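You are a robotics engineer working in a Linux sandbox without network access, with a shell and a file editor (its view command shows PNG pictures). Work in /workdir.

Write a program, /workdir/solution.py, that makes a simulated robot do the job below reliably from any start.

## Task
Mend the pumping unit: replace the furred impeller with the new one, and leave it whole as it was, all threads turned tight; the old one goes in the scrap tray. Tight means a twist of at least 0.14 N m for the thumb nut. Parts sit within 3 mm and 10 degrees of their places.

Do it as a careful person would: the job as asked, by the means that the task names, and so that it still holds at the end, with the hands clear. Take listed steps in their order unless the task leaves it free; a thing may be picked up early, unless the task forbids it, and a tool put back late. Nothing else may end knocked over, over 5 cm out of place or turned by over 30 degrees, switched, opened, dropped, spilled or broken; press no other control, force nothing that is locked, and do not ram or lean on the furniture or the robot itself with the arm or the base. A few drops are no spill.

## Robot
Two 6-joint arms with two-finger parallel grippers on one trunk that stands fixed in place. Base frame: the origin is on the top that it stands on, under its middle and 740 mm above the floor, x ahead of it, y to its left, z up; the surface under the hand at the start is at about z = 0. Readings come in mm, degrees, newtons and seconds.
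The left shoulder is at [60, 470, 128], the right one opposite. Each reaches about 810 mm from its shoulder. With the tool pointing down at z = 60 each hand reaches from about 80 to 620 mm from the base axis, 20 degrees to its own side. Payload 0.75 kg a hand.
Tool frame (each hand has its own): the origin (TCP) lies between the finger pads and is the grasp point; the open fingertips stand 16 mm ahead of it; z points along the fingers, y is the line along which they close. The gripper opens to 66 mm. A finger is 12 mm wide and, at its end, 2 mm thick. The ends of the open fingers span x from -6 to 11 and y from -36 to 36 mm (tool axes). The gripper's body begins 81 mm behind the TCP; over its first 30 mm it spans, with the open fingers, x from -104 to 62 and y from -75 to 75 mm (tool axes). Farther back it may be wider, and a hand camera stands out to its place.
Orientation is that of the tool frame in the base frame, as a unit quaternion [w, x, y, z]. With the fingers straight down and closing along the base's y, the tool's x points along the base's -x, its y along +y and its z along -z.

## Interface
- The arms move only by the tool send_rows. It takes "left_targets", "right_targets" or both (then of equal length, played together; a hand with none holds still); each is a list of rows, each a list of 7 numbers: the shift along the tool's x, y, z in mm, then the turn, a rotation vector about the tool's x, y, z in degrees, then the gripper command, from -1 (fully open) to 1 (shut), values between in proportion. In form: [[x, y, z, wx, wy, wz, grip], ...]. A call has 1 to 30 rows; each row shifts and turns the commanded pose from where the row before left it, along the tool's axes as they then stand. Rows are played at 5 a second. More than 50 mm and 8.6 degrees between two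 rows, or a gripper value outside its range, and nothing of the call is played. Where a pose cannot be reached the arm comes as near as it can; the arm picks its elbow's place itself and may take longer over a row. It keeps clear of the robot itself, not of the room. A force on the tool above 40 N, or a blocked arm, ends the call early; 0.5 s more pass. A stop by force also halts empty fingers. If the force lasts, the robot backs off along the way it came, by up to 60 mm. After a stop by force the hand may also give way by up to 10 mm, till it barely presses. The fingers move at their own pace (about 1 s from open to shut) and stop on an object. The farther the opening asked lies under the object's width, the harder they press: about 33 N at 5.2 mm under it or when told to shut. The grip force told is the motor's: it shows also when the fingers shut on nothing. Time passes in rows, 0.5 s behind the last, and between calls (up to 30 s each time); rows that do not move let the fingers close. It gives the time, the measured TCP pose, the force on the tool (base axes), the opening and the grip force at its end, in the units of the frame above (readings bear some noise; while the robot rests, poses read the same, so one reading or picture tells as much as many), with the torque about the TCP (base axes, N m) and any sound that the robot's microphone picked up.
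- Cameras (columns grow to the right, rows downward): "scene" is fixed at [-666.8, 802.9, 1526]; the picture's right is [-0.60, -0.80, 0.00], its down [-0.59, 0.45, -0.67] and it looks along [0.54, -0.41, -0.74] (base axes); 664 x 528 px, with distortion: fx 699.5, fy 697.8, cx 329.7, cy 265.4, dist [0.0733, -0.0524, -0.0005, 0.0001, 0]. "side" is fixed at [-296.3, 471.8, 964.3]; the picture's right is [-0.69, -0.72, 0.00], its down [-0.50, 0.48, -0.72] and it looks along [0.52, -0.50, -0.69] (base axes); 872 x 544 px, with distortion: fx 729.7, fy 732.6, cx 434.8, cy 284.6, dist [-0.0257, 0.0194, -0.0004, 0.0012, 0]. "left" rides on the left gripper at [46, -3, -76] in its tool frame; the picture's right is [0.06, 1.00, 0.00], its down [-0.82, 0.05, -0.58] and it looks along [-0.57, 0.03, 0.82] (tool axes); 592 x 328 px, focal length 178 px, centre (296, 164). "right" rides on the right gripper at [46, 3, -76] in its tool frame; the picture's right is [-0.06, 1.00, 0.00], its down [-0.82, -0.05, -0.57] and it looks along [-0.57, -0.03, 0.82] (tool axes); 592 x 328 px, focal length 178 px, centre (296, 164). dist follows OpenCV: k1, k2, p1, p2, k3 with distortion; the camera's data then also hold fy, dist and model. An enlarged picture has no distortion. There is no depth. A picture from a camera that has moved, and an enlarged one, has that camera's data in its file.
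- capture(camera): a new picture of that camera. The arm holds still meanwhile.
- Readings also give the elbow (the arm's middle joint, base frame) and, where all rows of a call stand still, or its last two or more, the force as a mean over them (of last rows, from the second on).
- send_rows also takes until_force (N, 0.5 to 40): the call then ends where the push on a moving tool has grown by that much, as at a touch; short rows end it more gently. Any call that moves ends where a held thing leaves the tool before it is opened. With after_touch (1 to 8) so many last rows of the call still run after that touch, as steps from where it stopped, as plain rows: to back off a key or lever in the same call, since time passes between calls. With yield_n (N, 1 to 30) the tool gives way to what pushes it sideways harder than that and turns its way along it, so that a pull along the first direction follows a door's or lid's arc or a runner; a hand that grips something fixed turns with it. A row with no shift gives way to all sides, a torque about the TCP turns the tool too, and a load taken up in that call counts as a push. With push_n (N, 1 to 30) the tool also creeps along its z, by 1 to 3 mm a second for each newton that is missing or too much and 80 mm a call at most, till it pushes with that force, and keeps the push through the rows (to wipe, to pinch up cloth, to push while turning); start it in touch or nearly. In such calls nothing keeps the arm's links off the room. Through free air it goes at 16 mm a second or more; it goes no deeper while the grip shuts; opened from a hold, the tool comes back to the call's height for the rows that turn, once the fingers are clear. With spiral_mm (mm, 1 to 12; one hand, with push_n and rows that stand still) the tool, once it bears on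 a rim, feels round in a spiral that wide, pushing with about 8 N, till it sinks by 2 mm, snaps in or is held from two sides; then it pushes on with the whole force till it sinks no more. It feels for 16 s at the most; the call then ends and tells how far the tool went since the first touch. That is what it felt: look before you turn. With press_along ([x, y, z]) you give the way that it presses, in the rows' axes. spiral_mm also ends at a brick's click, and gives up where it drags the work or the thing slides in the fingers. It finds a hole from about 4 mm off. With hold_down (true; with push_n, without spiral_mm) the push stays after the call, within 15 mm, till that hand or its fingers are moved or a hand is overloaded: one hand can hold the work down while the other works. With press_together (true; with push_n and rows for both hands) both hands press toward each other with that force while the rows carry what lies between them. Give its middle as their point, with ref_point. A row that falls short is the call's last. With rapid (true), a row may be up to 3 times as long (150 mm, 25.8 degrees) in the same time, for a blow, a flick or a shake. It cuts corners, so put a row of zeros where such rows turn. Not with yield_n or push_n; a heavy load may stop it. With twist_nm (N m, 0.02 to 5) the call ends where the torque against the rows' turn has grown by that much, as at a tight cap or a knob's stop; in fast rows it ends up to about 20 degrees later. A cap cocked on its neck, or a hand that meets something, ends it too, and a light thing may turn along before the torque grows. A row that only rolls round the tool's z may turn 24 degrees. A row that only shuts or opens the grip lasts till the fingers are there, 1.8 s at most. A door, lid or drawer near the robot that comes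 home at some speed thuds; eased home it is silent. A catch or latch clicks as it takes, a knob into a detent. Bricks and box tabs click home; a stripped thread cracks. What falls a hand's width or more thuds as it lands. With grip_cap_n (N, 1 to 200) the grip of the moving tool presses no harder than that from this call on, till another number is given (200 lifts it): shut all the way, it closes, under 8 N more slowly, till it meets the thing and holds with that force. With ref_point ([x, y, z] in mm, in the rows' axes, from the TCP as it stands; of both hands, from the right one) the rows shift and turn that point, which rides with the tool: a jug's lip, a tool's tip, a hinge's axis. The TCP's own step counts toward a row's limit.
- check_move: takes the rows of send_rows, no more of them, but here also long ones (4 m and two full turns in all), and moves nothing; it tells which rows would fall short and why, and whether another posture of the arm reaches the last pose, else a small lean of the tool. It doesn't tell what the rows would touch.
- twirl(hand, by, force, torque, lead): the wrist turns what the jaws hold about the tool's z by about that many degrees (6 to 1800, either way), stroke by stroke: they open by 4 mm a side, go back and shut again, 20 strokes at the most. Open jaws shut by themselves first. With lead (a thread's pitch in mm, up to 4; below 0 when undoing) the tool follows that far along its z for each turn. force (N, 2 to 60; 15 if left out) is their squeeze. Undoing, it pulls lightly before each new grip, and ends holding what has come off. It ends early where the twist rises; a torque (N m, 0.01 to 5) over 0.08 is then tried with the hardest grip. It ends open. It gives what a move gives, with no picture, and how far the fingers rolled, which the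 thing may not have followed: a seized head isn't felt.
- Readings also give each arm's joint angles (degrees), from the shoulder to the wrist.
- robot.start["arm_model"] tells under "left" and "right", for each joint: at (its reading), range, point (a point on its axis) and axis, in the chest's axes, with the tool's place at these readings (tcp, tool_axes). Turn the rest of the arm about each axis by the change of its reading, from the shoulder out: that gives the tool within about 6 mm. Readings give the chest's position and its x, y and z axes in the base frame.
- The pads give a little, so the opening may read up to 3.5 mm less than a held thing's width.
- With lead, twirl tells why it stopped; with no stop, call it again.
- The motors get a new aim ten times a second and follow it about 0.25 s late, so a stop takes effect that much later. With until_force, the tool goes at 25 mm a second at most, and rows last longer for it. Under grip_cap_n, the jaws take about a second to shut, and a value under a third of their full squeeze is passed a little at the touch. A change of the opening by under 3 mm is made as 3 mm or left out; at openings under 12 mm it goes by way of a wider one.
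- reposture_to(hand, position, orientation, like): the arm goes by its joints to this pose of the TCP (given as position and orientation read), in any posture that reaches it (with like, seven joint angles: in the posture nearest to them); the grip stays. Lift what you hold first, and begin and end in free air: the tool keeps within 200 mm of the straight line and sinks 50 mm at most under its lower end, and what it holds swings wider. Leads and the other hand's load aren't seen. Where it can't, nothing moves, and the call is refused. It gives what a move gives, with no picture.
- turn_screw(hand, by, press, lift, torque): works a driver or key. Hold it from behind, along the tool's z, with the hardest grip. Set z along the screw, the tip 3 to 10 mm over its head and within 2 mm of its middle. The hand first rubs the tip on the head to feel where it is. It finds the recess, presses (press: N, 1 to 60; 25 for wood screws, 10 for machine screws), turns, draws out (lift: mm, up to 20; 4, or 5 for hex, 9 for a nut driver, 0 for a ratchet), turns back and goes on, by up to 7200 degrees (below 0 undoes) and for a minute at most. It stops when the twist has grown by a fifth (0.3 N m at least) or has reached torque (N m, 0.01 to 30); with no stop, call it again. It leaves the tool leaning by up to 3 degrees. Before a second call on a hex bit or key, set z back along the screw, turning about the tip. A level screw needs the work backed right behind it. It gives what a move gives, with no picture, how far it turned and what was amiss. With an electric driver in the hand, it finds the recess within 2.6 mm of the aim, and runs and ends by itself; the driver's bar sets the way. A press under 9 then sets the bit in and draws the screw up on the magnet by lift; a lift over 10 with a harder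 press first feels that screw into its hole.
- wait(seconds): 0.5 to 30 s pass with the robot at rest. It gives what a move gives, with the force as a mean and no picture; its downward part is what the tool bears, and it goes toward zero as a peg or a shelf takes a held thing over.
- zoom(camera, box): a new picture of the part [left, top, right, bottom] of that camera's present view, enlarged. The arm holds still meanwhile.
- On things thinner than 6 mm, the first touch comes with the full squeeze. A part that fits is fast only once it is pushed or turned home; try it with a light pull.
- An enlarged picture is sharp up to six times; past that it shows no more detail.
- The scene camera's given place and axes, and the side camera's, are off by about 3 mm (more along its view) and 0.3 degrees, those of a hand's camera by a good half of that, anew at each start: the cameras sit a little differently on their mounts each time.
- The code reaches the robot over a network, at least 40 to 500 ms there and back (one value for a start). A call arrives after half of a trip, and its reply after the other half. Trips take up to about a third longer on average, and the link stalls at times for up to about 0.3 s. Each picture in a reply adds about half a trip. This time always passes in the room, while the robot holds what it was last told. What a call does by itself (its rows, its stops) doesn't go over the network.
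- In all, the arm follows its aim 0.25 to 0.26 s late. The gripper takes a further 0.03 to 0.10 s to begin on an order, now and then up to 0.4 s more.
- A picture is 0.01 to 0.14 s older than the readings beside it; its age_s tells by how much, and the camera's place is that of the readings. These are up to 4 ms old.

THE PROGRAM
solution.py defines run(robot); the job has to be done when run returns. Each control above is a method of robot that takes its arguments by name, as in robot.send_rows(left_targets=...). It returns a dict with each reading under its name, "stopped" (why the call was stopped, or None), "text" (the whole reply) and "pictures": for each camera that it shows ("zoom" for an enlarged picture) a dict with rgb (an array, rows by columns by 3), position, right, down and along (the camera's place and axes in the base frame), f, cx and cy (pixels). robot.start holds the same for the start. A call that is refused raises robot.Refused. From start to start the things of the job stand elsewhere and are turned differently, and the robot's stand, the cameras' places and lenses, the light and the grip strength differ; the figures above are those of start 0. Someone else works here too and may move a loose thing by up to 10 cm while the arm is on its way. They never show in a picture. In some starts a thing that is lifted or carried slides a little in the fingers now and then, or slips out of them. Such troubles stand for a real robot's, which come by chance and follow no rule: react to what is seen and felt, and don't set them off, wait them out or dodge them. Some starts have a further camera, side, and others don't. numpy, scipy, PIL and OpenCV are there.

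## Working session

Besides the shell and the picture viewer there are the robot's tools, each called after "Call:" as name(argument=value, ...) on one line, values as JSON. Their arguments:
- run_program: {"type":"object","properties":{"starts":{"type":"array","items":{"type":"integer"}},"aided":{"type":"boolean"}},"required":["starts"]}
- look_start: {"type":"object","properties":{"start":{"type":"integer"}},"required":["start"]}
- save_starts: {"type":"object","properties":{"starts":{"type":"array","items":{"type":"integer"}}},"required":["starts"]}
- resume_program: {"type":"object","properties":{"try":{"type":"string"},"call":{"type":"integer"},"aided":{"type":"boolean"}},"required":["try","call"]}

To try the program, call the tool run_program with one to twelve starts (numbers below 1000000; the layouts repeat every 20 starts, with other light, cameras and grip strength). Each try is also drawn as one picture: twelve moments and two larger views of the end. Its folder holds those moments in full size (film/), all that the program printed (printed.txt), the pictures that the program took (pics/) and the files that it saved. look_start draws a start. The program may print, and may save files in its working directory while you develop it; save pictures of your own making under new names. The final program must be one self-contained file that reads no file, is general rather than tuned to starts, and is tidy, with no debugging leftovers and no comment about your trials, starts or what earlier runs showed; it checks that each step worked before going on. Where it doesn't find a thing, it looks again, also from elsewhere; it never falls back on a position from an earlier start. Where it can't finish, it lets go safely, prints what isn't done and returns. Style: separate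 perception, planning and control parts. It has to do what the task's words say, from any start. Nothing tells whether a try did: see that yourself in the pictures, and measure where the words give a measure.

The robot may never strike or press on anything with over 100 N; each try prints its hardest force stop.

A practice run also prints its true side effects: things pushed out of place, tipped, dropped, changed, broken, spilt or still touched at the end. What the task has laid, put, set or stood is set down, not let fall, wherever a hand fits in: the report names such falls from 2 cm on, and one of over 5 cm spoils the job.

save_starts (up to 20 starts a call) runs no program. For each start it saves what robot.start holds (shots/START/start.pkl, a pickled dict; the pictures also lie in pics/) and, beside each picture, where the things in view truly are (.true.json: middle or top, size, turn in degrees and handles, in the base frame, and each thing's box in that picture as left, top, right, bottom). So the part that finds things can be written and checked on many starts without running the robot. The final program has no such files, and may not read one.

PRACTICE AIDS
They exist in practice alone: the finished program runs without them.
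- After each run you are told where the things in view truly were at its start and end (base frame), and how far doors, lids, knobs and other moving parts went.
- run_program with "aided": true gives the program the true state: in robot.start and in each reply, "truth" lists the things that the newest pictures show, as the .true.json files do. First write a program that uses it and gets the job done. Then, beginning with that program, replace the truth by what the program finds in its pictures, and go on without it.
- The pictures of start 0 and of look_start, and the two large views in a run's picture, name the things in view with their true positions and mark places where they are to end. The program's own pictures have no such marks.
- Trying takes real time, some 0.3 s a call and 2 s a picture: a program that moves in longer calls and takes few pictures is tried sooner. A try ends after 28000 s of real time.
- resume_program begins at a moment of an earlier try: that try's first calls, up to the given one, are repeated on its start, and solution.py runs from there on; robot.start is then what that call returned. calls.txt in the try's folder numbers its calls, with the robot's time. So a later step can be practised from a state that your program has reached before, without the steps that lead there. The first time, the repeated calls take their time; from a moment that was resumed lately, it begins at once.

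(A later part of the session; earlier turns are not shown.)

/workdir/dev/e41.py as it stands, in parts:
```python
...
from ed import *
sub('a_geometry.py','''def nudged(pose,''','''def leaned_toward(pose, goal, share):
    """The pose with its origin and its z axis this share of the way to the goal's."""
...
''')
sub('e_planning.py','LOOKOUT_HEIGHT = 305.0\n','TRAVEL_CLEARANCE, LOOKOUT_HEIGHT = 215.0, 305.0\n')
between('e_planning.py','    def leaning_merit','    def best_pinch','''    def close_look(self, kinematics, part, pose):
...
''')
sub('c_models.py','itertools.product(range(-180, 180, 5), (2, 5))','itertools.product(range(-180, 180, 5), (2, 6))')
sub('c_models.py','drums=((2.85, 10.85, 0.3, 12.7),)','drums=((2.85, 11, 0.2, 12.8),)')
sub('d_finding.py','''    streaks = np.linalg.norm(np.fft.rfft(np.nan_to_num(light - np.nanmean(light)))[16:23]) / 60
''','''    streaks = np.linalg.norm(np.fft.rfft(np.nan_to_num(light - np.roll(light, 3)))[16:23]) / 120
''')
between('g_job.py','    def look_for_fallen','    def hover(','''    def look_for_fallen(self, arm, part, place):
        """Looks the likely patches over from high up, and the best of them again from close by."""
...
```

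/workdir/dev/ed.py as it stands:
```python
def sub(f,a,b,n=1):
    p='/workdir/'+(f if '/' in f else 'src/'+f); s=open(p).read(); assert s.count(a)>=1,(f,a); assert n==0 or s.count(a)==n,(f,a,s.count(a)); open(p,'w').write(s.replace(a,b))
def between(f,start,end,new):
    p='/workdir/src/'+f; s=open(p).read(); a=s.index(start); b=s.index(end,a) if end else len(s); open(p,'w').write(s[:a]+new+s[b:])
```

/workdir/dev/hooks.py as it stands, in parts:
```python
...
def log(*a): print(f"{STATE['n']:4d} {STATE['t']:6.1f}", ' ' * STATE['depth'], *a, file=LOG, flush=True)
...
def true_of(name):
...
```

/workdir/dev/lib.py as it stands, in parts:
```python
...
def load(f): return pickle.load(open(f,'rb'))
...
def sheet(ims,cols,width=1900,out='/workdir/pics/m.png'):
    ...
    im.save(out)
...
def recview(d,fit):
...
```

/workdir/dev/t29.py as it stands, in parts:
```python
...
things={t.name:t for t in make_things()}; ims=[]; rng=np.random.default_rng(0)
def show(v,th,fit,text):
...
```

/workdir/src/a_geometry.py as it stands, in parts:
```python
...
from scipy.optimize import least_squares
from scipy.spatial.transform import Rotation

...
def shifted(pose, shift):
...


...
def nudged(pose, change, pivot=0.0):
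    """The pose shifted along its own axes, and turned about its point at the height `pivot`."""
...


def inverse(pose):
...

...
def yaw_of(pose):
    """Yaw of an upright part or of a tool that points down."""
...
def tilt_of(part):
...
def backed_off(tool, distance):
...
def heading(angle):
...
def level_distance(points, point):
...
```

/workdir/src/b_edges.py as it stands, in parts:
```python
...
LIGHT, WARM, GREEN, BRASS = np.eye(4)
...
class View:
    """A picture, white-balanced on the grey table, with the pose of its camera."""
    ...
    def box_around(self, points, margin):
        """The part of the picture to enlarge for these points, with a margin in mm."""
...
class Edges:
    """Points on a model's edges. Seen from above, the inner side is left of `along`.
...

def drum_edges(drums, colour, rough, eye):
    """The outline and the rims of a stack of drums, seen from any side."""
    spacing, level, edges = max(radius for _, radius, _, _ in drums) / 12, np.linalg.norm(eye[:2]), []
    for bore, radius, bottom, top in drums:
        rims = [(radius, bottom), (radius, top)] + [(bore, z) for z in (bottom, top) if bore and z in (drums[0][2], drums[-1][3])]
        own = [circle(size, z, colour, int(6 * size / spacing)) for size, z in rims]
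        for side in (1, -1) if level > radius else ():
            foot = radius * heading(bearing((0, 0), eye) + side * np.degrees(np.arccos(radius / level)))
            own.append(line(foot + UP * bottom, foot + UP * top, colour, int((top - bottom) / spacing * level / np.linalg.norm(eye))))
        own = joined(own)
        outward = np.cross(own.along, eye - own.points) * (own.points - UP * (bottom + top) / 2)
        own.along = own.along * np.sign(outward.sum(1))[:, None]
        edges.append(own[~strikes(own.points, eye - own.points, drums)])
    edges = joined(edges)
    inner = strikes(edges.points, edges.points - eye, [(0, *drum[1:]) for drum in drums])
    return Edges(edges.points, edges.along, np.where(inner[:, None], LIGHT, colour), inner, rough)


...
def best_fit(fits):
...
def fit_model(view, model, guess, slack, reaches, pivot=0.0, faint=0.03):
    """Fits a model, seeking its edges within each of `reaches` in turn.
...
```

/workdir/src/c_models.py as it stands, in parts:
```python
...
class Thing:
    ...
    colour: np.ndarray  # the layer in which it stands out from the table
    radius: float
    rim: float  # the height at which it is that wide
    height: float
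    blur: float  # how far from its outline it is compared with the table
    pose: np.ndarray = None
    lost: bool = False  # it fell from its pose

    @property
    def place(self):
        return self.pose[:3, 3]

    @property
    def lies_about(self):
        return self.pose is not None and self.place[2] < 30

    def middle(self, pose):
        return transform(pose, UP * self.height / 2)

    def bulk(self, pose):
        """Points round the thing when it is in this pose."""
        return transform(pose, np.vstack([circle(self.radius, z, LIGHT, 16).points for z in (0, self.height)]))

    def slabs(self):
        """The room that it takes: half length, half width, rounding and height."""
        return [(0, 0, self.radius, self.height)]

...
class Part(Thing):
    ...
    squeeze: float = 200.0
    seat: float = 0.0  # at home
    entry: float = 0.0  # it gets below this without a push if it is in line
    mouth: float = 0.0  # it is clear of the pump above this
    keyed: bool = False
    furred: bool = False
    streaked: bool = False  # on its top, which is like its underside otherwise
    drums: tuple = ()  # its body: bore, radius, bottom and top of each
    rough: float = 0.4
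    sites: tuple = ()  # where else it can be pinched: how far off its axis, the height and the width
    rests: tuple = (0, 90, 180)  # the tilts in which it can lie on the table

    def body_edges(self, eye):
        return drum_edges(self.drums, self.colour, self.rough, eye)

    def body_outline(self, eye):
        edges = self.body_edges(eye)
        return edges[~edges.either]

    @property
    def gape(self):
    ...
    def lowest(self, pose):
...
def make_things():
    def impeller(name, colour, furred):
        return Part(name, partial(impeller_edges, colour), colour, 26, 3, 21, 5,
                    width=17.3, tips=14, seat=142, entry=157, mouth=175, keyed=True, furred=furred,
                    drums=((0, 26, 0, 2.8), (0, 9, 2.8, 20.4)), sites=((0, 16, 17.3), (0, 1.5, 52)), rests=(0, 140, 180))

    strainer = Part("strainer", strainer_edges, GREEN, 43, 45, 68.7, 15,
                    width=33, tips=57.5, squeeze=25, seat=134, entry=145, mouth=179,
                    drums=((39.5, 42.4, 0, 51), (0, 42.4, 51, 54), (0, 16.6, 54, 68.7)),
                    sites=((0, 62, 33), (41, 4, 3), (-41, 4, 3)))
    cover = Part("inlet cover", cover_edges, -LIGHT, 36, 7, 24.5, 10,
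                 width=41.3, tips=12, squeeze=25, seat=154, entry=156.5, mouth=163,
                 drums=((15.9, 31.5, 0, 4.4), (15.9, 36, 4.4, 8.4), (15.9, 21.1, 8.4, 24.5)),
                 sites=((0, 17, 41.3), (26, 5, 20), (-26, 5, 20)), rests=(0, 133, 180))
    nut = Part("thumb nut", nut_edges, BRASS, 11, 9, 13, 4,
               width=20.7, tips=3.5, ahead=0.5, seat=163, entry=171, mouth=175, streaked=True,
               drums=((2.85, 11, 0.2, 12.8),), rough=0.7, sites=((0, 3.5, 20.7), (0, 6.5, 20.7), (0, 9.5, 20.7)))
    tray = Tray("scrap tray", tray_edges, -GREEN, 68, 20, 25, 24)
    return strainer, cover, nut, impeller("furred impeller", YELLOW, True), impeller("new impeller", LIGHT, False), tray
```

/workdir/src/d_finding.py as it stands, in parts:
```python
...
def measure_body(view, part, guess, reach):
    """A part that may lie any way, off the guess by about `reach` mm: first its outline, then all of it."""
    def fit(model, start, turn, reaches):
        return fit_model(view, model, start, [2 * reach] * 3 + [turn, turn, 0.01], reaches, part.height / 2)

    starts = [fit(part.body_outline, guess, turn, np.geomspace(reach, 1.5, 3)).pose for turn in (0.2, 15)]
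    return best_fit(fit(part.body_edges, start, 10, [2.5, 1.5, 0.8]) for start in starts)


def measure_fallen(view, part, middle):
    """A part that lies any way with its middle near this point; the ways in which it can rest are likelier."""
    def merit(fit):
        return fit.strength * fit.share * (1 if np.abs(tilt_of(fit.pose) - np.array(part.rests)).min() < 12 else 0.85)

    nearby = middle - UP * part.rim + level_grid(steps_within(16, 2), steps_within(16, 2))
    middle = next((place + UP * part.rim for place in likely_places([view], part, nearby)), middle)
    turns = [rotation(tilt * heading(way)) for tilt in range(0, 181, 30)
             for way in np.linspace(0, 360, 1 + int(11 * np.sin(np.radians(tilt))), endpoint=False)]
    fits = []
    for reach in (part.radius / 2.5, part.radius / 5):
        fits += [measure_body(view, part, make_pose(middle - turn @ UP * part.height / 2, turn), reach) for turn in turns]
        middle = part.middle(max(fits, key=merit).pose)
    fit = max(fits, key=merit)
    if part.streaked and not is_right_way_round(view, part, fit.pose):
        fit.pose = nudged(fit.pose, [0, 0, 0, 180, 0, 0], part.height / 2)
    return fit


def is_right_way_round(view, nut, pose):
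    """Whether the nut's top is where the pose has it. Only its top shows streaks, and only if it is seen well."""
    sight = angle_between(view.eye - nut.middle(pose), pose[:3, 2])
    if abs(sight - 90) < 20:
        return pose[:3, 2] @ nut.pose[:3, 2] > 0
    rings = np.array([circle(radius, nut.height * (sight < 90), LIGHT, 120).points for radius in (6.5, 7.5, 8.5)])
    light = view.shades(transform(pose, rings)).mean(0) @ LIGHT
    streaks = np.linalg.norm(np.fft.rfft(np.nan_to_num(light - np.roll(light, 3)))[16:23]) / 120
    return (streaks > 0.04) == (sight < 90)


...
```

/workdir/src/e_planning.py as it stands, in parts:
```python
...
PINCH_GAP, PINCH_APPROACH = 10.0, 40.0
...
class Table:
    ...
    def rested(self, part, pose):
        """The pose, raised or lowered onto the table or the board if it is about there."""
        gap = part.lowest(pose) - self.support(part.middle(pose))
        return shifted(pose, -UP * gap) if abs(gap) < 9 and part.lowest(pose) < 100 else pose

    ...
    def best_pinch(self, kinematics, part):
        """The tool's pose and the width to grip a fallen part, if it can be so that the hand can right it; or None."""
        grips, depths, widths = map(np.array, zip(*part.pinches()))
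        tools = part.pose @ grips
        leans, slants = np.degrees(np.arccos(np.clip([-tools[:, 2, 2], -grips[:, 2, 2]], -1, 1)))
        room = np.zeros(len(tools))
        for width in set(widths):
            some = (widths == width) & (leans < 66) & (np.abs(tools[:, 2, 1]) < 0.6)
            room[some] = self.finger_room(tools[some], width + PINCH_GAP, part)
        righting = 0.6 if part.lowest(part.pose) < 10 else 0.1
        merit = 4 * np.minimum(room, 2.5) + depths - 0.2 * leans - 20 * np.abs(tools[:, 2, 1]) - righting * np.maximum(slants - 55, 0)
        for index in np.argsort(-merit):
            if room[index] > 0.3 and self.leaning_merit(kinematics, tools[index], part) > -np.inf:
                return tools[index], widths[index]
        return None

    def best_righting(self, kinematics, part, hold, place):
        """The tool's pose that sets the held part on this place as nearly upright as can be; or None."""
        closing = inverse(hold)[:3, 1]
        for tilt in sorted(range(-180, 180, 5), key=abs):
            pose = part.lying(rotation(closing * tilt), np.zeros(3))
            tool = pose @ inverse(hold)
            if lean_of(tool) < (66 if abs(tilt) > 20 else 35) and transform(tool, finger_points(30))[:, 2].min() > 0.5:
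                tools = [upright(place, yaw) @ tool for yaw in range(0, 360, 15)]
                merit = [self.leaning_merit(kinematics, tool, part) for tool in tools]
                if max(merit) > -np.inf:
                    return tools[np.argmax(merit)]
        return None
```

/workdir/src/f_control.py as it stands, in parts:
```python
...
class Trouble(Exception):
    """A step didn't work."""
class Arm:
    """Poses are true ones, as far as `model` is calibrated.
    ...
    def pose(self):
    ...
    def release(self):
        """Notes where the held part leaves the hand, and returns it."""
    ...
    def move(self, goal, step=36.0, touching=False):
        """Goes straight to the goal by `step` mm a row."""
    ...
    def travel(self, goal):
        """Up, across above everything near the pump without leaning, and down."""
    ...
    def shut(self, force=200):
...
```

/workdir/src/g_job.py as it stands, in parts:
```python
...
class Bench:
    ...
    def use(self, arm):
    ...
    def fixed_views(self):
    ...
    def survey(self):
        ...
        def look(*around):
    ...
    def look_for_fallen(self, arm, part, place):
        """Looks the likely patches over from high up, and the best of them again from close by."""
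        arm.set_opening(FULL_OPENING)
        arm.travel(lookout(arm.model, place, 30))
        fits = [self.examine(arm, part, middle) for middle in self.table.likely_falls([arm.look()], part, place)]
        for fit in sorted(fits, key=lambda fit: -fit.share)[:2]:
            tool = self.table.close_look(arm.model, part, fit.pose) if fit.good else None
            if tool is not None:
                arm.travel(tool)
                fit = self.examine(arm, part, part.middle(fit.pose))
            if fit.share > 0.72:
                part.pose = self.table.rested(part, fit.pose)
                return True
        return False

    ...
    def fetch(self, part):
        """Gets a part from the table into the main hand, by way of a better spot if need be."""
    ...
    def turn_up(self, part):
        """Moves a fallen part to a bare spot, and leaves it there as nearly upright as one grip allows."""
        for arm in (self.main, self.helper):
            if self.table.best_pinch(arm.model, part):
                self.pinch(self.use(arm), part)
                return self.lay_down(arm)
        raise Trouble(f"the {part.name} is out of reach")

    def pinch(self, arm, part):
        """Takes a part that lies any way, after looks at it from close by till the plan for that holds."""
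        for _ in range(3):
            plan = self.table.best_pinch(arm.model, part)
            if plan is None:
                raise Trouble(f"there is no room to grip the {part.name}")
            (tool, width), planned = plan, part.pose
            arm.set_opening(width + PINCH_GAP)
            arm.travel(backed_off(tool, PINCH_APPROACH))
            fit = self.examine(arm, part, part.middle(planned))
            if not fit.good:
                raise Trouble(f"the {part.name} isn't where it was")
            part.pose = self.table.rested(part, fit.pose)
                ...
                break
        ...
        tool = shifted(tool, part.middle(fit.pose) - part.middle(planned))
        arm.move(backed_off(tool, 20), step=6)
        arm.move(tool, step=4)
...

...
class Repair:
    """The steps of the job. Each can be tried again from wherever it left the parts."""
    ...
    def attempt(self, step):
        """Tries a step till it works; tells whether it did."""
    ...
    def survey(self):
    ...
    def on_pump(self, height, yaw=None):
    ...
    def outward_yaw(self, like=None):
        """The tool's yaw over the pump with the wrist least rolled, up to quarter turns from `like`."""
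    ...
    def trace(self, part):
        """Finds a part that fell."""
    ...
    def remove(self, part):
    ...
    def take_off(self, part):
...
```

View /workdir/pics/m.png

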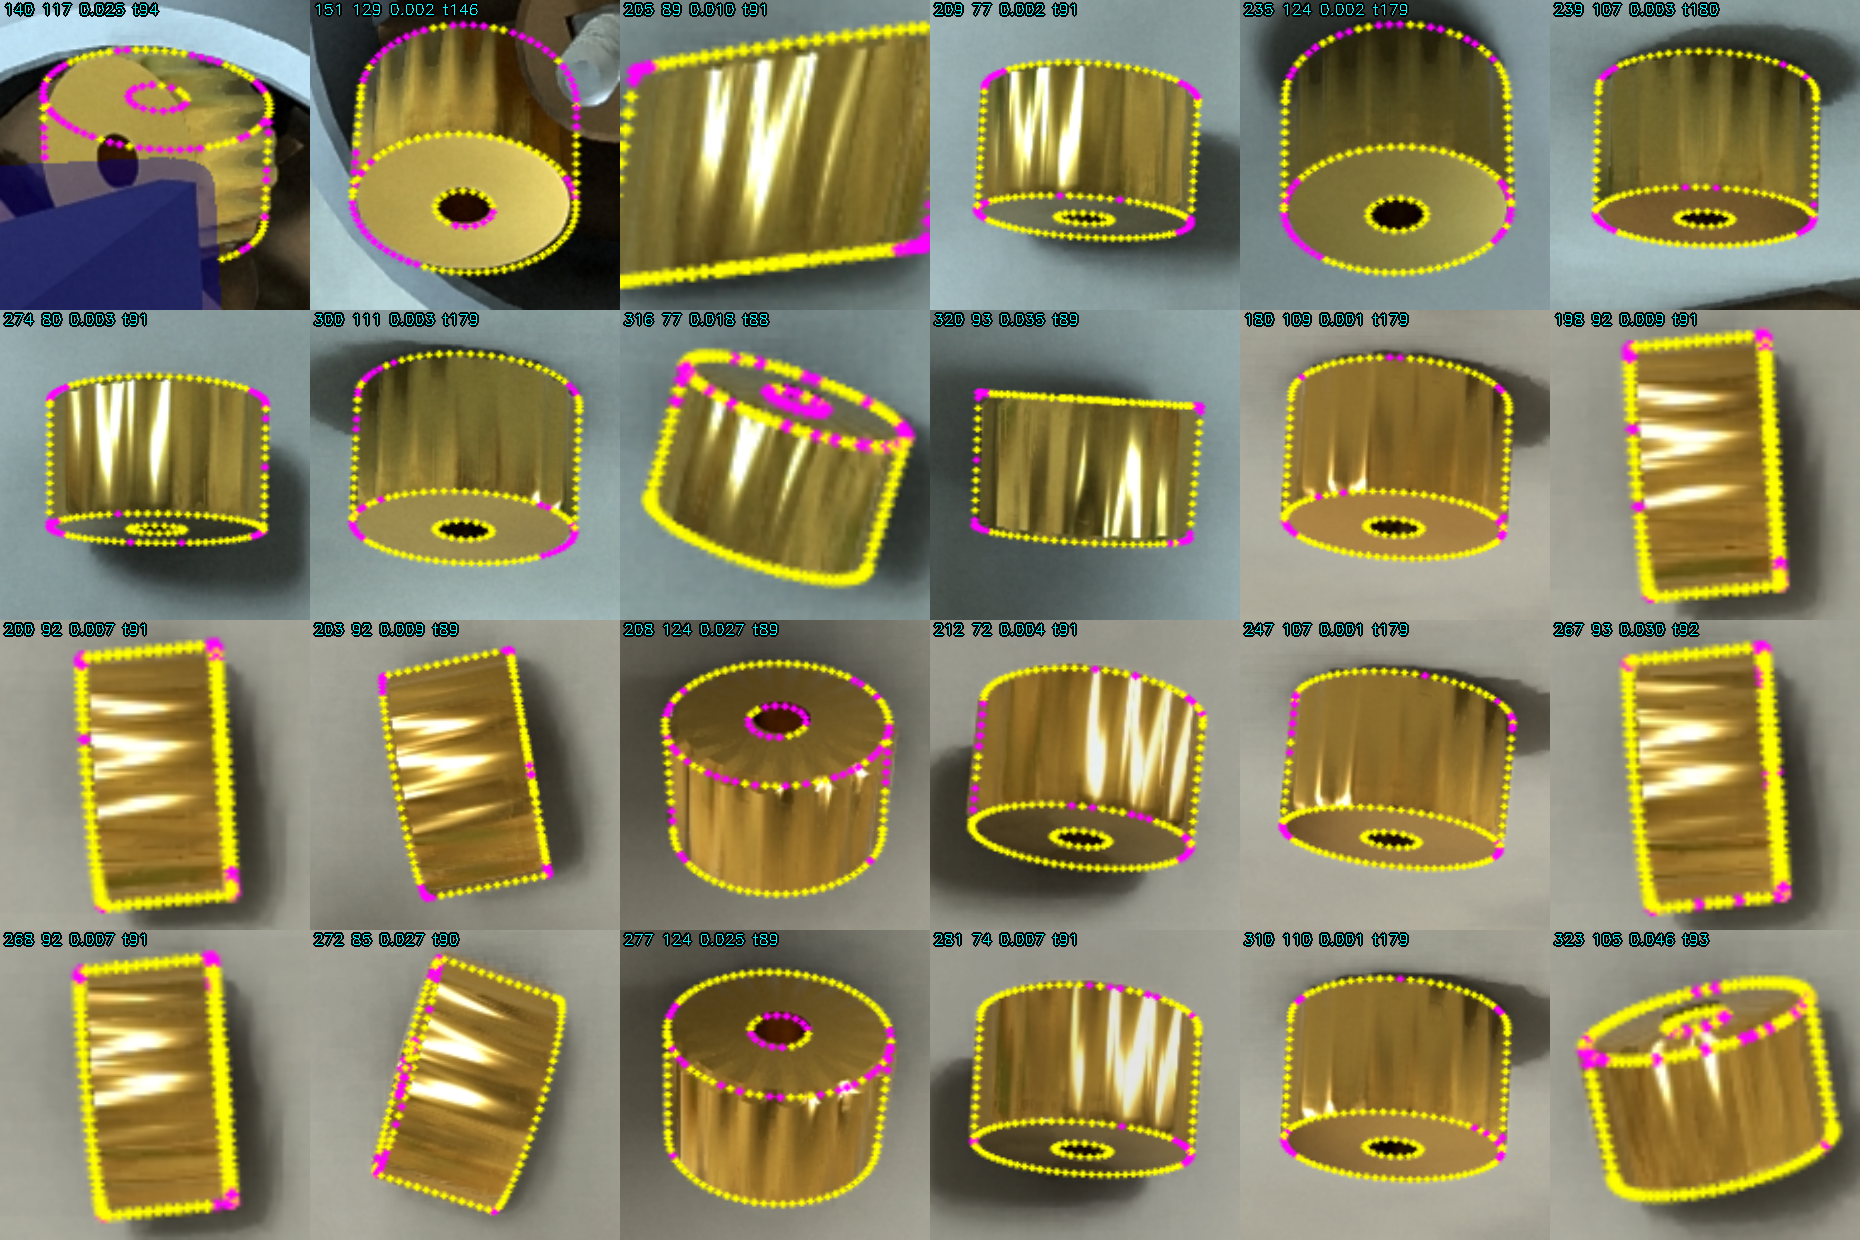

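```bash
cd /workdir; cat > dev/e42.py <<'EOF'
import sys; sys.path.insert(0,'dev')
from ed import *
sub('b_edges.py','''    return Edges(edges.points, edges.along, np.where(inner[:, None], LIGHT, colour), inner, rough)
''','''    edges = Edges(edges.points, edges.along, np.where(inner[:, None], LIGHT, colour), inner, rough)
    return thinned(edges[np.argsort(inner, kind="stable")], eye, 0.6 * spacing)
''')
sub('b_edges.py','''def drum_edges(''','''def thinned(edges, eye, spacing):
    """Without the points that the eye sees about on top of earlier ones."""
    sights = edges.points - eye
    across = sights * (eye @ eye / (sights @ eye))[:, None]
    crowded = cKDTree(across).query_pairs(spacing, output_type="ndarray")
    keep = np.ones(len(edges), bool)
    for first, second in crowded[np.argsort(crowded[:, 0])].tolist():
        keep[second] &= not keep[first]
    return edges[keep]


def drum_edges(''')
sub('a_geometry.py','from scipy.spatial.transform','from scipy.spatial import cKDTree\nfrom scipy.spatial.transform')
sub('d_finding.py','abs(sight - 90) < 20','abs(sight - 90) < 16')
sub('d_finding.py','streaks > 0.04','streaks > 0.014')
EOF
python3 dev/e42.py; cat > dev/mkset.py <<'EOF'
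import sys; sys.path.insert(0,'dev')
from t29 import *
S=[]
for run in sys.argv[2:]:
    d=load(f'{run}/rec.pkl')
    for f in d['fits']:
        if f['fn']=='measure_fallen' and f['thing'] in f['truth']:
            t=f['truth'][f['thing']]; name,k,r=d['rec'][f['n']]
            S.append(dict(run=run[5:],fit={k:v for k,v in f.items() if k!='truth'},true=t,rec=(name,k,{'pictures':r['pictures']})))
pickle.dump(S,open(sys.argv[1],'wb')); print(len(S)); print(S[0]['true'])
EOF
python3 dev/mkset.py dev/set1.pkl runs/040_start62 runs/041_start2[379]
cat > dev/t32.py <<'EOF'
import sys; sys.path.insert(0,'dev')
from t29 import *
def view_of(s): return recview({'rec':{s['fit']['n']:s['rec']}},s['fit'])
def outline_share(v,th,pose): return fit_model(v,th.body_outline,pose,[.01]*6,[0.8]).share
if __name__=='__main__':
  S=load(sys.argv[1]); seen=set(); ims=[]
  for s in S:
    f=s['fit']; th=things[f['thing']]; t=s['true']; mid=f['args'][0]; real=level_distance(mid,np.array(t['centre']))<25+th.radius/2
    key=(s['run'],f['thing'],t['tilt'],real,round(np.linalg.norm(f['cam'][:3,3]-mid)/70))
    if key in seen and not (th.name=='strainer' and t['tilt']==90): continue
    seen.add(key); v=view_of(s); t0=time.process_time(); fit=measure_fallen(v,th,mid)
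    print(s['run'][4:],f['n'],th.name[:7],'real' if real else 'FALSE','d%.0f'%np.linalg.norm(v.eye-mid),'tilt %.0f (%d)'%(tilt_of(fit.pose),t['tilt']),'off %.0f'%level_distance(th.middle(fit.pose),np.array(t['centre'])),'%.2f/%d'%(fit.share,fit.count),'outl %.2f'%outline_share(v,th,fit.pose),'%.0fs'%(time.process_time()-t0),flush=True)
    if th.name=='strainer': ims.append(show(v,th,fit,f"{f['n']} {fit.share:.2f}"))
  sheet(ims[:18],6)
EOF
timeout 560 python3 dev/t32.py dev/set1.pkl
```

```text
126
{'name': 'thumb nut', 'centre': [193.0, 69.0, 157.0], 'size': [22.0, 21.0, 13.0], 'yaw': -122.0, 'tilt': 146, 'foot_top_z': [144.0, 171.0]}
start62 140 thumb n real d239 tilt 144 (146) off 17 0.93/78 outl 0.97 5s
start62 144 thumb n real d130 tilt 144 (146) off 17 0.92/122 outl 0.92 5s
start62 167 thumb n real d234 tilt 151 (154) off 19 0.95/126 outl 0.93 6s
start62 171 thumb n real d137 tilt 155 (154) off 17 0.84/113 outl 0.77 6s
start62 188 thumb n FALSE d308 tilt 168 (90) off 167 0.82/32 outl 0.83 5s
start62 192 thumb n FALSE d137 tilt 55 (90) off 183 0.63/79 outl 0.49 5s
start62 203 thumb n FALSE d240 tilt 89 (90) off 170 0.56/69 outl 0.45 5s
start62 205 thumb n real d410 tilt 90 (90) off 20 0.92/73 outl 0.92 5s
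start62 209 thumb n real d135 tilt 89 (90) off 16 0.99/120 outl 1.00 5s
start62 230 thumb n real d381 tilt 179 (180) off 17 0.76/94 outl 0.76 5s
start62 235 thumb n real d134 tilt 179 (180) off 14 0.99/137 outl 0.99 6s
start62 291 thumb n FALSE d304 tilt 102 (180) off 169 0.78/38 outl 0.92 5s
start23 166 furred  FALSE d254 tilt 106 (0) off 64 0.44/32 outl 0.47 5s
start23 167 furred  real d382 tilt 0 (0) off 3 0.90/94 outl 0.96 6s
start23 168 furred  FALSE d397 tilt 90 (0) off 148 0.24/19 outl 0.24 6s
start23 169 furred  FALSE d369 tilt 148 (0) off 78 0.24/23 outl 0.16 5s
start23 172 furred  real d170 tilt 0 (0) off 5 0.89/96 outl 0.93 6s
start27 195 furred  real d388 tilt 1 (0) off 7 0.91/98 outl 0.97 6s
start27 198 furred  real d171 tilt 0 (0) off 7 0.90/96 outl 0.94 6s
start27 252 furred  FALSE d423 tilt 92 (0) off 161 0.35/37 outl 0.28 6s
start27 479 straine real d335 tilt 175 (180) off 10 0.89/97 outl 1.00 7s
start27 482 straine real d195 tilt 179 (180) off 7 0.87/121 outl 0.99 8s
start27 487 straine real d160 tilt 179 (180) off 6 0.83/74 outl 0.95 7s
start27 824 straine real d387 tilt 1 (180) off 7 0.97/66 outl 0.96 7s
start27 850 straine real d341 tilt 90 (90) off 7 0.69/101 outl 0.82 8s
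start27 853 straine real d191 tilt 92 (90) off 6 0.75/87 outl 0.90 10s
start27 859 straine real d341 tilt 90 (90) off 8 0.71/105 outl 0.82 8s
start27 862 straine real d193 tilt 90 (90) off 14 0.60/71 outl 0.67 7s
start27 871 straine FALSE d417 tilt 90 (90) off 461 0.47/27 outl 0.39 8s
start27 876 straine real d347 tilt 90 (90) off 15 0.66/96 outl 0.73 7s
start27 885 straine real d356 tilt 90 (90) off 14 0.63/91 outl 0.71 8s
start27 896 straine real d342 tilt 90 (90) off 3 0.62/69 outl 0.65 7s
start27 905 straine real d387 tilt 88 (90) off 9 0.53/80 outl 0.58 8s
start29 198 thumb n real d380 tilt 89 (90) off 3 0.96/91 outl 0.95 6s
start29 199 thumb n FALSE d382 tilt 82 (90) off 94 0.60/64 outl 0.64 5s
start29 203 thumb n real d153 tilt 90 (90) off 5 1.00/79 outl 0.99 6s
start29 237 thumb n real d382 tilt 179 (180) off 6 0.81/102 outl 0.76 6s
start29 238 thumb n FALSE d384 tilt 77 (180) off 90 0.65/63 outl 0.71 5s
start29 239 thumb n FALSE d386 tilt 90 (180) off 121 0.54/63 outl 0.42 5s
start29 242 thumb n real d152 tilt 176 (180) off 6 0.96/121 outl 0.93 6s
start29 300 thumb n real d387 tilt 177 (180) off 6 0.78/102 outl 0.77 7s
start29 324 thumb n FALSE d428 tilt 84 (90) off 222 0.47/55 outl 0.36 7s
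start29 355 thumb n real d381 tilt 6 (0) off 5 0.87/99 outl 0.88 6s
start29 356 thumb n FALSE d384 tilt 83 (0) off 105 0.63/66 outl 0.61 5s
start29 360 thumb n real d154 tilt 2 (0) off 8 0.88/110 outl 0.86 6s
```

View /workdir/pics/m.png

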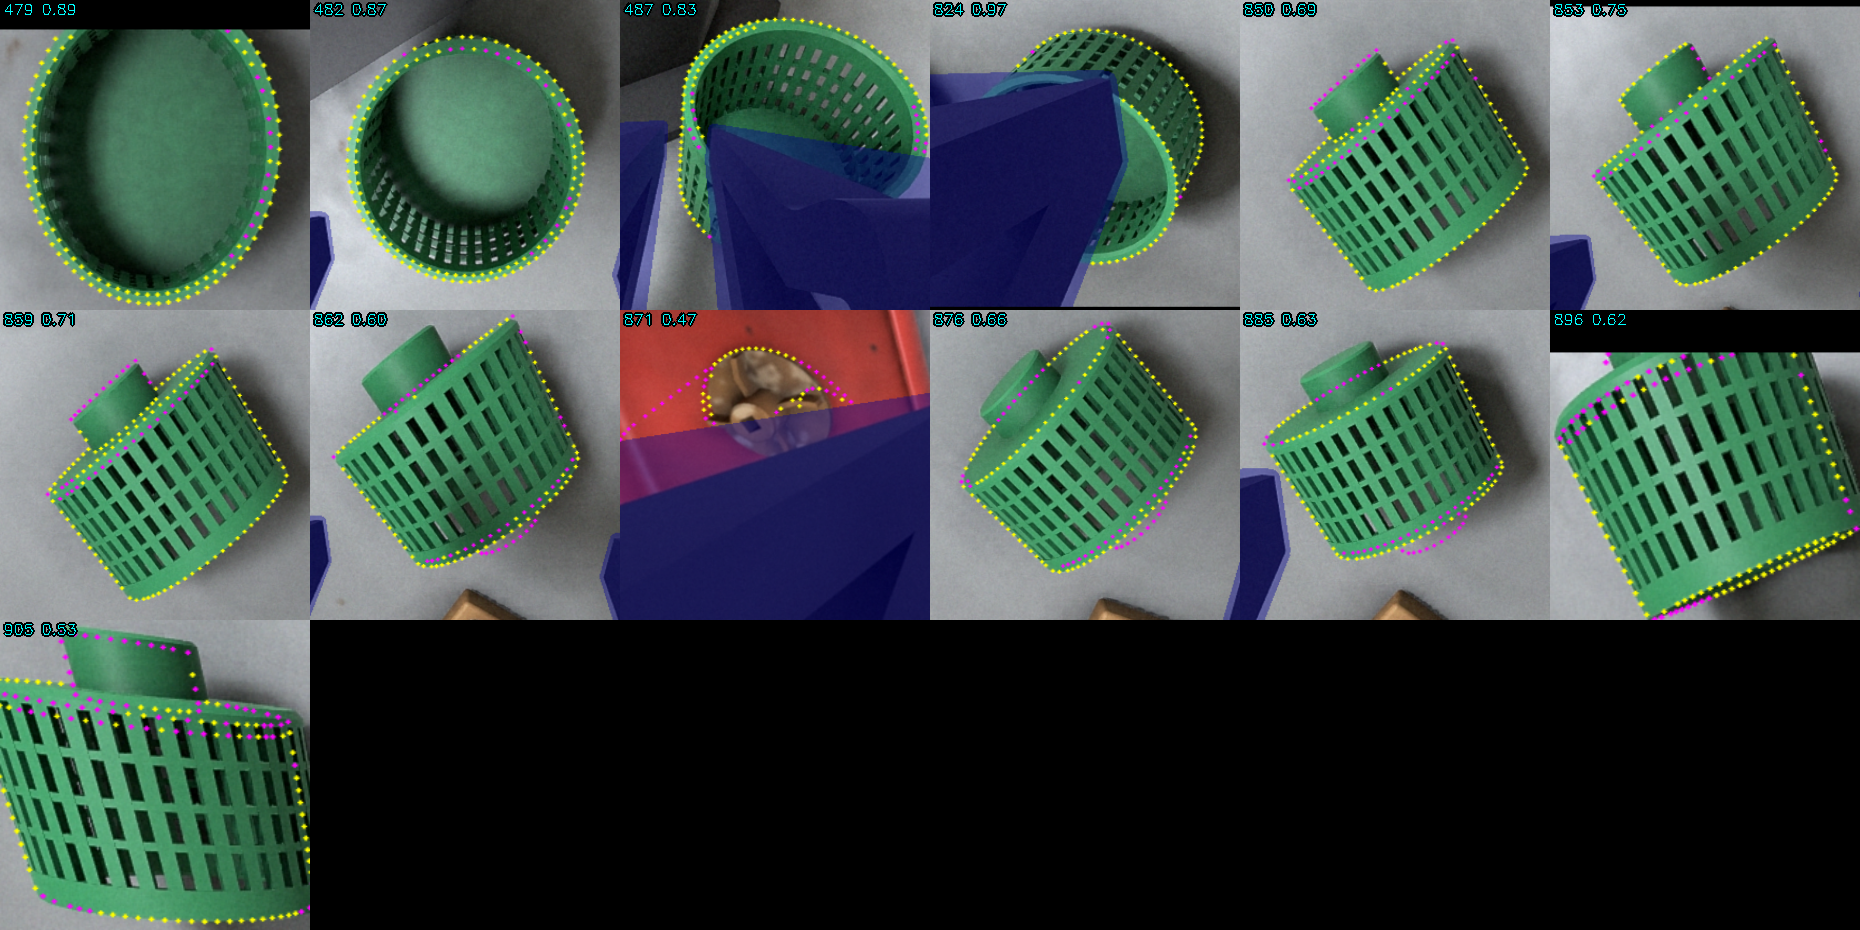

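```bash
cd /workdir; cat > dev/e43.py <<'EOF'
import sys; sys.path.insert(0,'dev')
from ed import *
sub('c_models.py','drums=((39.5, 42.4, 0, 51), (0, 42.4, 51, 54), (0, 16.6, 54, 68.7))','drums=((39.5, 42.4, 0, 53.7), (0, 40, 51, 53.6), (0, 16.6, 53.7, 68.2))')
sub('c_models.py','    rough: float = 0.4\n','')
sub('c_models.py',' rough=0.7, sites',' sites')
sub('c_models.py','''    def body_edges(self, eye):
''','''    @property
    def rough(self):
        return 0.55 + self.radius / 80

    def flipped(self, pose):
        """The pose with top and underside changed round, and the widest drum where it was."""
        _, _, bottom, top = max(self.drums, key=lambda drum: drum[1])
        return nudged(pose, [0, 0, 0, 180, 0, 0], (bottom + top) / 2)

    def body_edges(self, eye):
''')
sub('d_finding.py','fit(part.body_edges, start, 10, [2.5, 1.5, 0.8])','fit(part.body_edges, start, 10, np.array([3.5, 2, 1.2]) * part.rough)')
between('d_finding.py','    fit = max(fits, key=merit)\n    if part.streaked','def is_right_way_round','''    fits.sort(key=merit, reverse=True)
    fits += [measure_body(view, part, part.flipped(fit.pose), part.radius / 8) for fit in fits[:3]]
    fit = max(fits, key=merit)
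    if part.streaked and not is_right_way_round(view, part, fit.pose):
        fit.pose = part.flipped(fit.pose)
    return fit


''')
sub('dev/t32.py',"[.01]*6,[0.8]","[.01]*6,[1.2*th.rough]")
EOF
python3 dev/e43.py; timeout 560 python3 dev/t32.py dev/set1.pkl | cut -c6- | sed 's/thumb n/nut/'
```

```text
62 140 nut real d239 tilt 144 (146) off 17 0.93/78 outl 0.97 5s
62 144 nut real d130 tilt 144 (146) off 17 0.91/120 outl 0.91 6s
62 167 nut real d234 tilt 151 (154) off 19 0.95/125 outl 0.93 6s
62 171 nut real d137 tilt 155 (154) off 17 0.85/113 outl 0.76 6s
62 188 nut FALSE d308 tilt 92 (90) off 165 0.90/28 outl 0.89 6s
62 192 nut FALSE d137 tilt 54 (90) off 183 0.65/81 outl 0.53 5s
62 203 nut FALSE d240 tilt 89 (90) off 170 0.57/71 outl 0.43 5s
62 205 nut real d410 tilt 90 (90) off 20 0.92/73 outl 0.92 5s
62 209 nut real d135 tilt 89 (90) off 16 0.99/120 outl 1.00 5s
62 230 nut real d381 tilt 178 (180) off 17 0.77/95 outl 0.75 6s
62 235 nut real d134 tilt 179 (180) off 14 0.99/137 outl 0.99 6s
62 291 nut FALSE d304 tilt 41 (180) off 169 0.78/39 outl 0.94 5s
23 166 furred  FALSE d254 tilt 10 (0) off 60 0.52/57 outl 0.43 6s
23 167 furred  real d382 tilt 0 (0) off 3 0.97/102 outl 0.99 6s
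23 168 furred  FALSE d397 tilt 129 (0) off 155 0.36/34 outl 0.30 6s
23 169 furred  FALSE d369 tilt 111 (0) off 64 0.42/44 outl 0.28 6s
23 172 furred  real d170 tilt 1 (0) off 5 0.93/100 outl 0.96 6s
27 195 furred  real d388 tilt 1 (0) off 7 0.96/104 outl 0.99 6s
27 198 furred  real d171 tilt 1 (0) off 7 0.96/103 outl 0.97 7s
27 252 furred  FALSE d423 tilt 88 (0) off 145 0.46/58 outl 0.36 6s
27 479 straine real d335 tilt 169 (180) off 12 0.94/105 outl 0.93 8s
27 482 straine real d195 tilt 179 (180) off 7 0.94/130 outl 1.00 8s
27 487 straine real d160 tilt 1 (180) off 6 0.91/95 outl 0.98 8s
27 824 straine real d387 tilt 179 (180) off 8 0.95/90 outl 0.98 8s
27 850 straine real d341 tilt 90 (90) off 7 0.92/112 outl 0.97 8s
27 853 straine real d191 tilt 90 (90) off 6 0.98/98 outl 0.98 8s
27 859 straine real d341 tilt 90 (90) off 8 0.96/118 outl 0.98 7s
27 862 straine real d193 tilt 90 (90) off 6 0.91/97 outl 0.99 8s
27 871 straine FALSE d417 tilt 93 (90) off 475 0.59/42 outl 0.43 7s
27 876 straine real d347 tilt 91 (90) off 7 0.96/134 outl 0.99 8s
27 885 straine real d356 tilt 90 (90) off 7 0.93/125 outl 0.98 8s
27 896 straine real d342 tilt 90 (90) off 3 0.76/69 outl 0.70 7s
27 905 straine real d387 tilt 92 (90) off 18 0.65/77 outl 0.64 7s
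29 198 nut real d380 tilt 89 (90) off 3 0.96/91 outl 0.95 5s
29 199 nut FALSE d382 tilt 84 (90) off 95 0.60/67 outl 0.55 5s
29 203 nut real d153 tilt 90 (90) off 5 1.00/79 outl 0.99 5s
29 237 nut real d382 tilt 177 (180) off 6 0.80/103 outl 0.80 6s
29 238 nut FALSE d384 tilt 77 (180) off 90 0.64/62 outl 0.68 5s
29 239 nut FALSE d386 tilt 89 (180) off 121 0.52/61 outl 0.42 5s
29 242 nut real d152 tilt 176 (180) off 6 0.96/121 outl 0.93 5s
29 300 nut real d387 tilt 177 (180) off 6 0.78/102 outl 0.77 6s
29 324 nut FALSE d428 tilt 84 (90) off 222 0.45/53 outl 0.36 5s
29 355 nut real d381 tilt 6 (0) off 4 0.87/98 outl 0.87 5s
29 356 nut FALSE d384 tilt 83 (0) off 105 0.65/68 outl 0.62 5s
29 360 nut real d154 tilt 2 (0) off 8 0.88/112 outl 0.86 6s
```

View /workdir/pics/m.png

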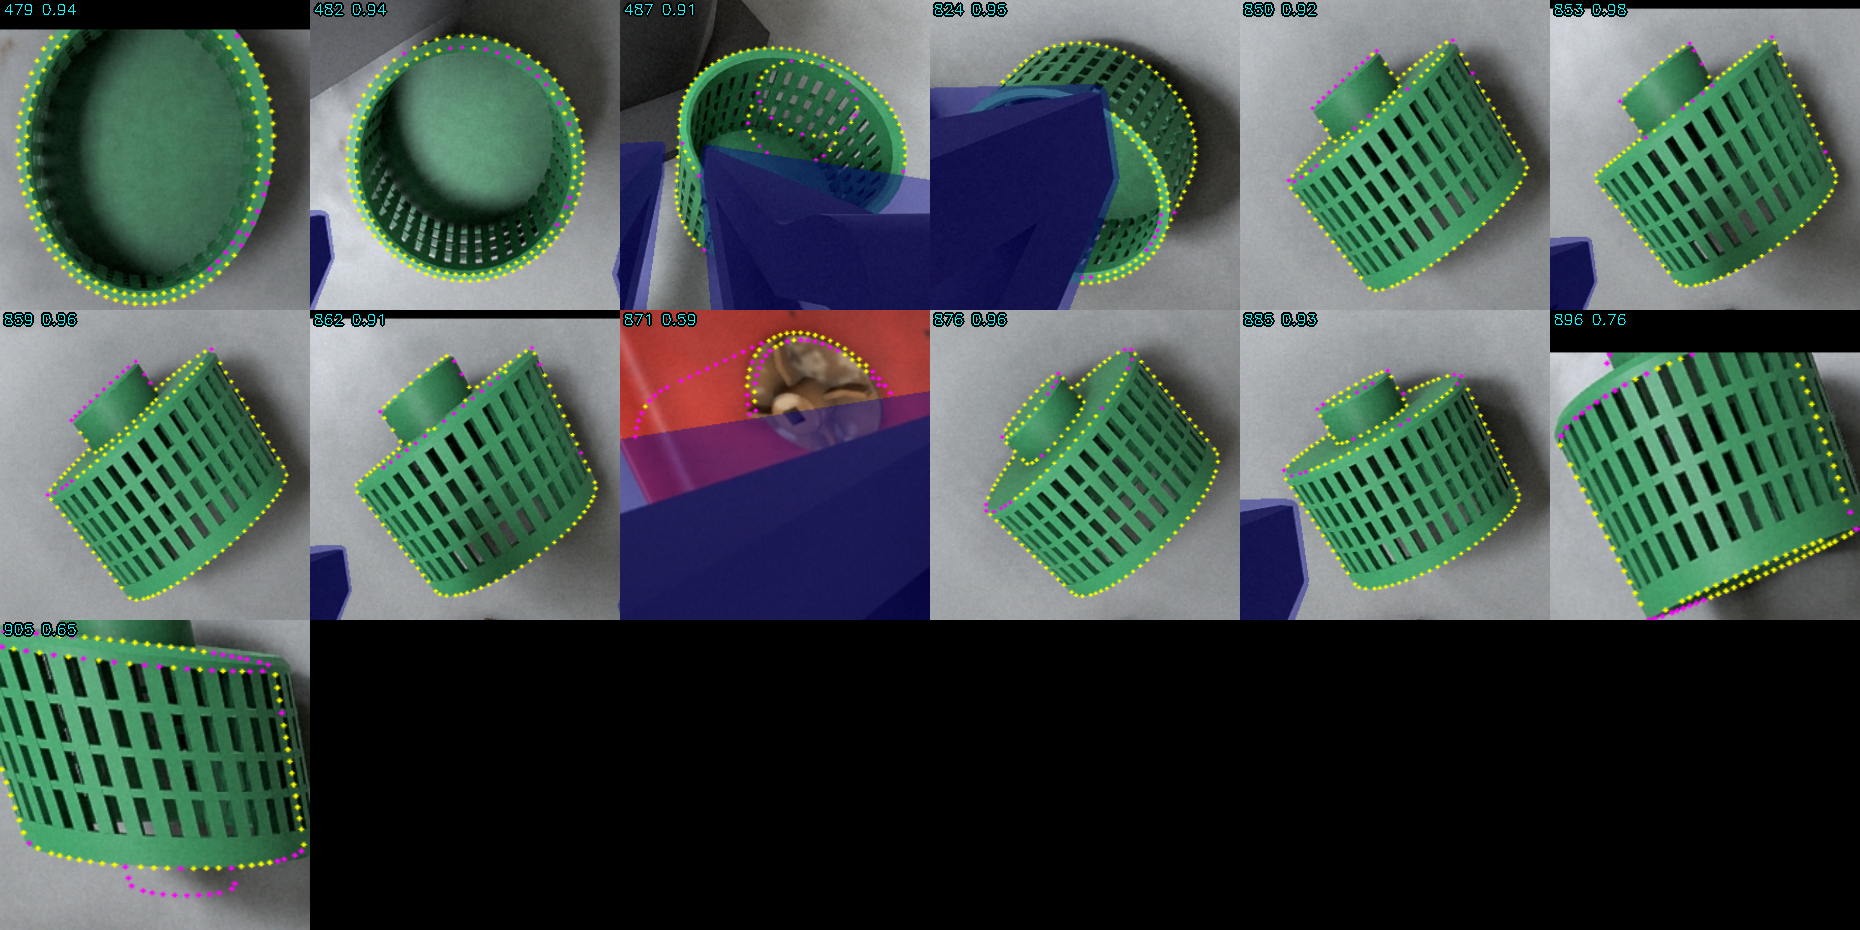

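```bash
cd /workdir; cat > dev/e44.py <<'EOF'
import sys; sys.path.insert(0,'dev')
from ed import *
sub('d_finding.py','''        return fit.strength * fit.share * (1 if np.abs(tilt_of(fit.pose) - np.array(part.rests)).min() < 12 else 0.85)
''','''        oddities = [np.abs(tilt_of(fit.pose) - np.array(part.rests)).min() > 12, abs(part.lowest(fit.pose)) > 10]
        return fit.strength * fit.share * 0.88 ** sum(oddities)
''')
sub('c_models.py','''    rests: tuple = (0, 90, 180)  # the tilts in which it can lie on the table
''','''    rests: tuple = (0, 90, 180)  # the tilts in which it can lie on the table
    topples: float = 180.0  # let go at a greater tilt, it falls on its side rather than upright
''')
sub('c_models.py','sites=((0, 62, 33), (41, 4, 3), (-41, 4, 3)))','sites=((0, 61, 33), (41, 12, 3), (-41, 12, 3)), topples=30)')
sub('c_models.py','(0, 9.5, 20.7)))','(0, 9.5, 20.7)), topples=40)')
sub('e_planning.py','''        righting = 0.6 if part.lowest(part.pose) < 10 else 0.1
        merit = 4 * np.minimum(room, 2.5) + depths - 0.2 * leans - 20 * np.abs(tools[:, 2, 1]) - righting * np.maximum(slants - 55, 0)
''','''        left_over = np.maximum(slants - 55, 0)
        left_over = np.where(left_over > part.topples, np.maximum(left_over, 90), left_over)
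        righting = 0.6 if part.lowest(part.pose) < 10 else 0.1
        merit = 4 * np.minimum(room, 2.5) + depths - 0.2 * leans - 20 * np.abs(tools[:, 2, 1]) - righting * left_over
''')
sub('e_planning.py','''        for tilt in sorted(range(-180, 180, 5), key=abs):
''','''        for tilt in sorted(range(-180, 180, 5), key=lambda tilt: abs(tilt) if abs(tilt) <= part.topples else 90 + abs(abs(tilt) - 87)):
''')
between('g_job.py','    def pinch(self','        arm.move(backed_off(tool, 20)','''    def pinch(self, arm, part, tool, width):
        """Takes a part that lies any way, after a last look at it."""
        arm.set_opening(width + PINCH_GAP)
        arm.travel(backed_off(tool, PINCH_APPROACH))
        view = arm.look(part.bulk(part.pose))
        fit = best_fit(measure_body(view, part, part.pose, reach) for reach in (3, 6))
        if not fit.good:
            raise Trouble(f"the {part.name} isn't where it was")
        if part.streaked and not is_right_way_round(view, part, fit.pose):
            part.pose = part.flipped(part.pose)
        arm.hold = inverse(tool) @ part.pose
        tool = shifted(tool, part.middle(fit.pose) - part.middle(part.pose))
''')
sub('g_job.py','''            if self.table.best_pinch(arm.model, part):
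                self.pinch(self.use(arm), part)
''','''            plan = self.table.best_pinch(arm.model, part)
            if plan is not None:
                self.pinch(self.use(arm), part, *plan)
''')
sub('g_job.py','''        for fit in sorted(fits, key=lambda fit: -fit.share)[:2]:''','''        for fit in sorted(fits, key=lambda fit: -fit.share * min(fit.count, 70))[:2]:''')
sub('g_job.py','fit.share > 0.72:','fit.share > 0.75 and fit.count > 45:')
sub('e_planning.py','abs(gap) < 9 and','abs(gap) < 12 and')
EOF
python3 dev/e44.py
cat > dev/x5.py <<'EOF'
# practice only: lets each part fall on the pump and recovers it
def peek(bench, point, label):
    cam = 'side' if 'side' in bench.robot.start['pictures'] else 'scene'
    v = View(bench.robot.start['pictures'][cam]); bench.robot.zoom(camera=cam, box=v.box_around(point[None], 75)); log('PEEK', label)
_open = Arm.set_opening
def set_opening(self, opening):
    if sys._getframe(1).f_code.co_name == 'lay_down':
        peek(STATE['rep'].bench, self.pose[:3, 3], 'before'); _open(self, opening); peek(STATE['rep'].bench, self.pose[:3, 3], 'after')
    else: _open(self, opening)
Arm.set_opening = set_opening
def tumble(rep, part, rng):
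    b, arm = rep.bench, rep.arm
    def carry():
        rep.trace(part)
        b.fetch(part) if part.lies_about else rep.take_off(part)
        off = heading(rng.uniform(0, 360)) * rng.uniform(8, 25 + part.radius)
        arm.travel(shifted(rep.on_pump(rng.uniform(195, 230), rep.outward_yaw() + yaw_of(arm.held_pose) - yaw_of(arm.pose)), off) @ inverse(arm.hold))
        log('DROPPED', part.name, off); arm.release(); part.lost = True; arm.set_opening(part.gape); arm.shut()
    ok = rep.attempt(carry) and rep.attempt(lambda: rep.trace(part))
    b.fixed_views(); log('RESULT', part.name, ok, true_of(part.name)); print('RESULT', part.name, ok); return ok
ATTEMPTS = 3
PLAN = {'strainer': 2, 'inlet cover': 2, 'thumb nut': 1, 'furred impeller': 2, 'new impeller': 1}
def _run(robot):
    rng = np.random.default_rng(int(robot.start['pictures']['scene']['rgb'].astype(int).sum()))
    rep = STATE['rep'] = Repair(robot); rep.survey()
    for part in (rep.strainer, rep.cover, rep.nut, rep.old, rep.new):
        if all(tumble(rep, part, rng) for _ in range(PLAN[part.name])): rep.attempt(lambda: rep.remove(part))
        else: rep.attempt(rep.bench.clear_hands)
        if STATE['t'] > 2300: break
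EOF
dev/build.sh dev dev/x5.py; grep -n "def true_of" -A3 dev/hooks.py | head -3
```

```text
2188 solution.py
52:def true_of(name):
53-    t = STATE['truth'].get(name)
54-    return '' if t is None or 'centre' not in t else f"TRUE {t['centre'][:2]} z{t['foot_top_z'][0]} y{t['yaw']} t{t['tilt']}"
```

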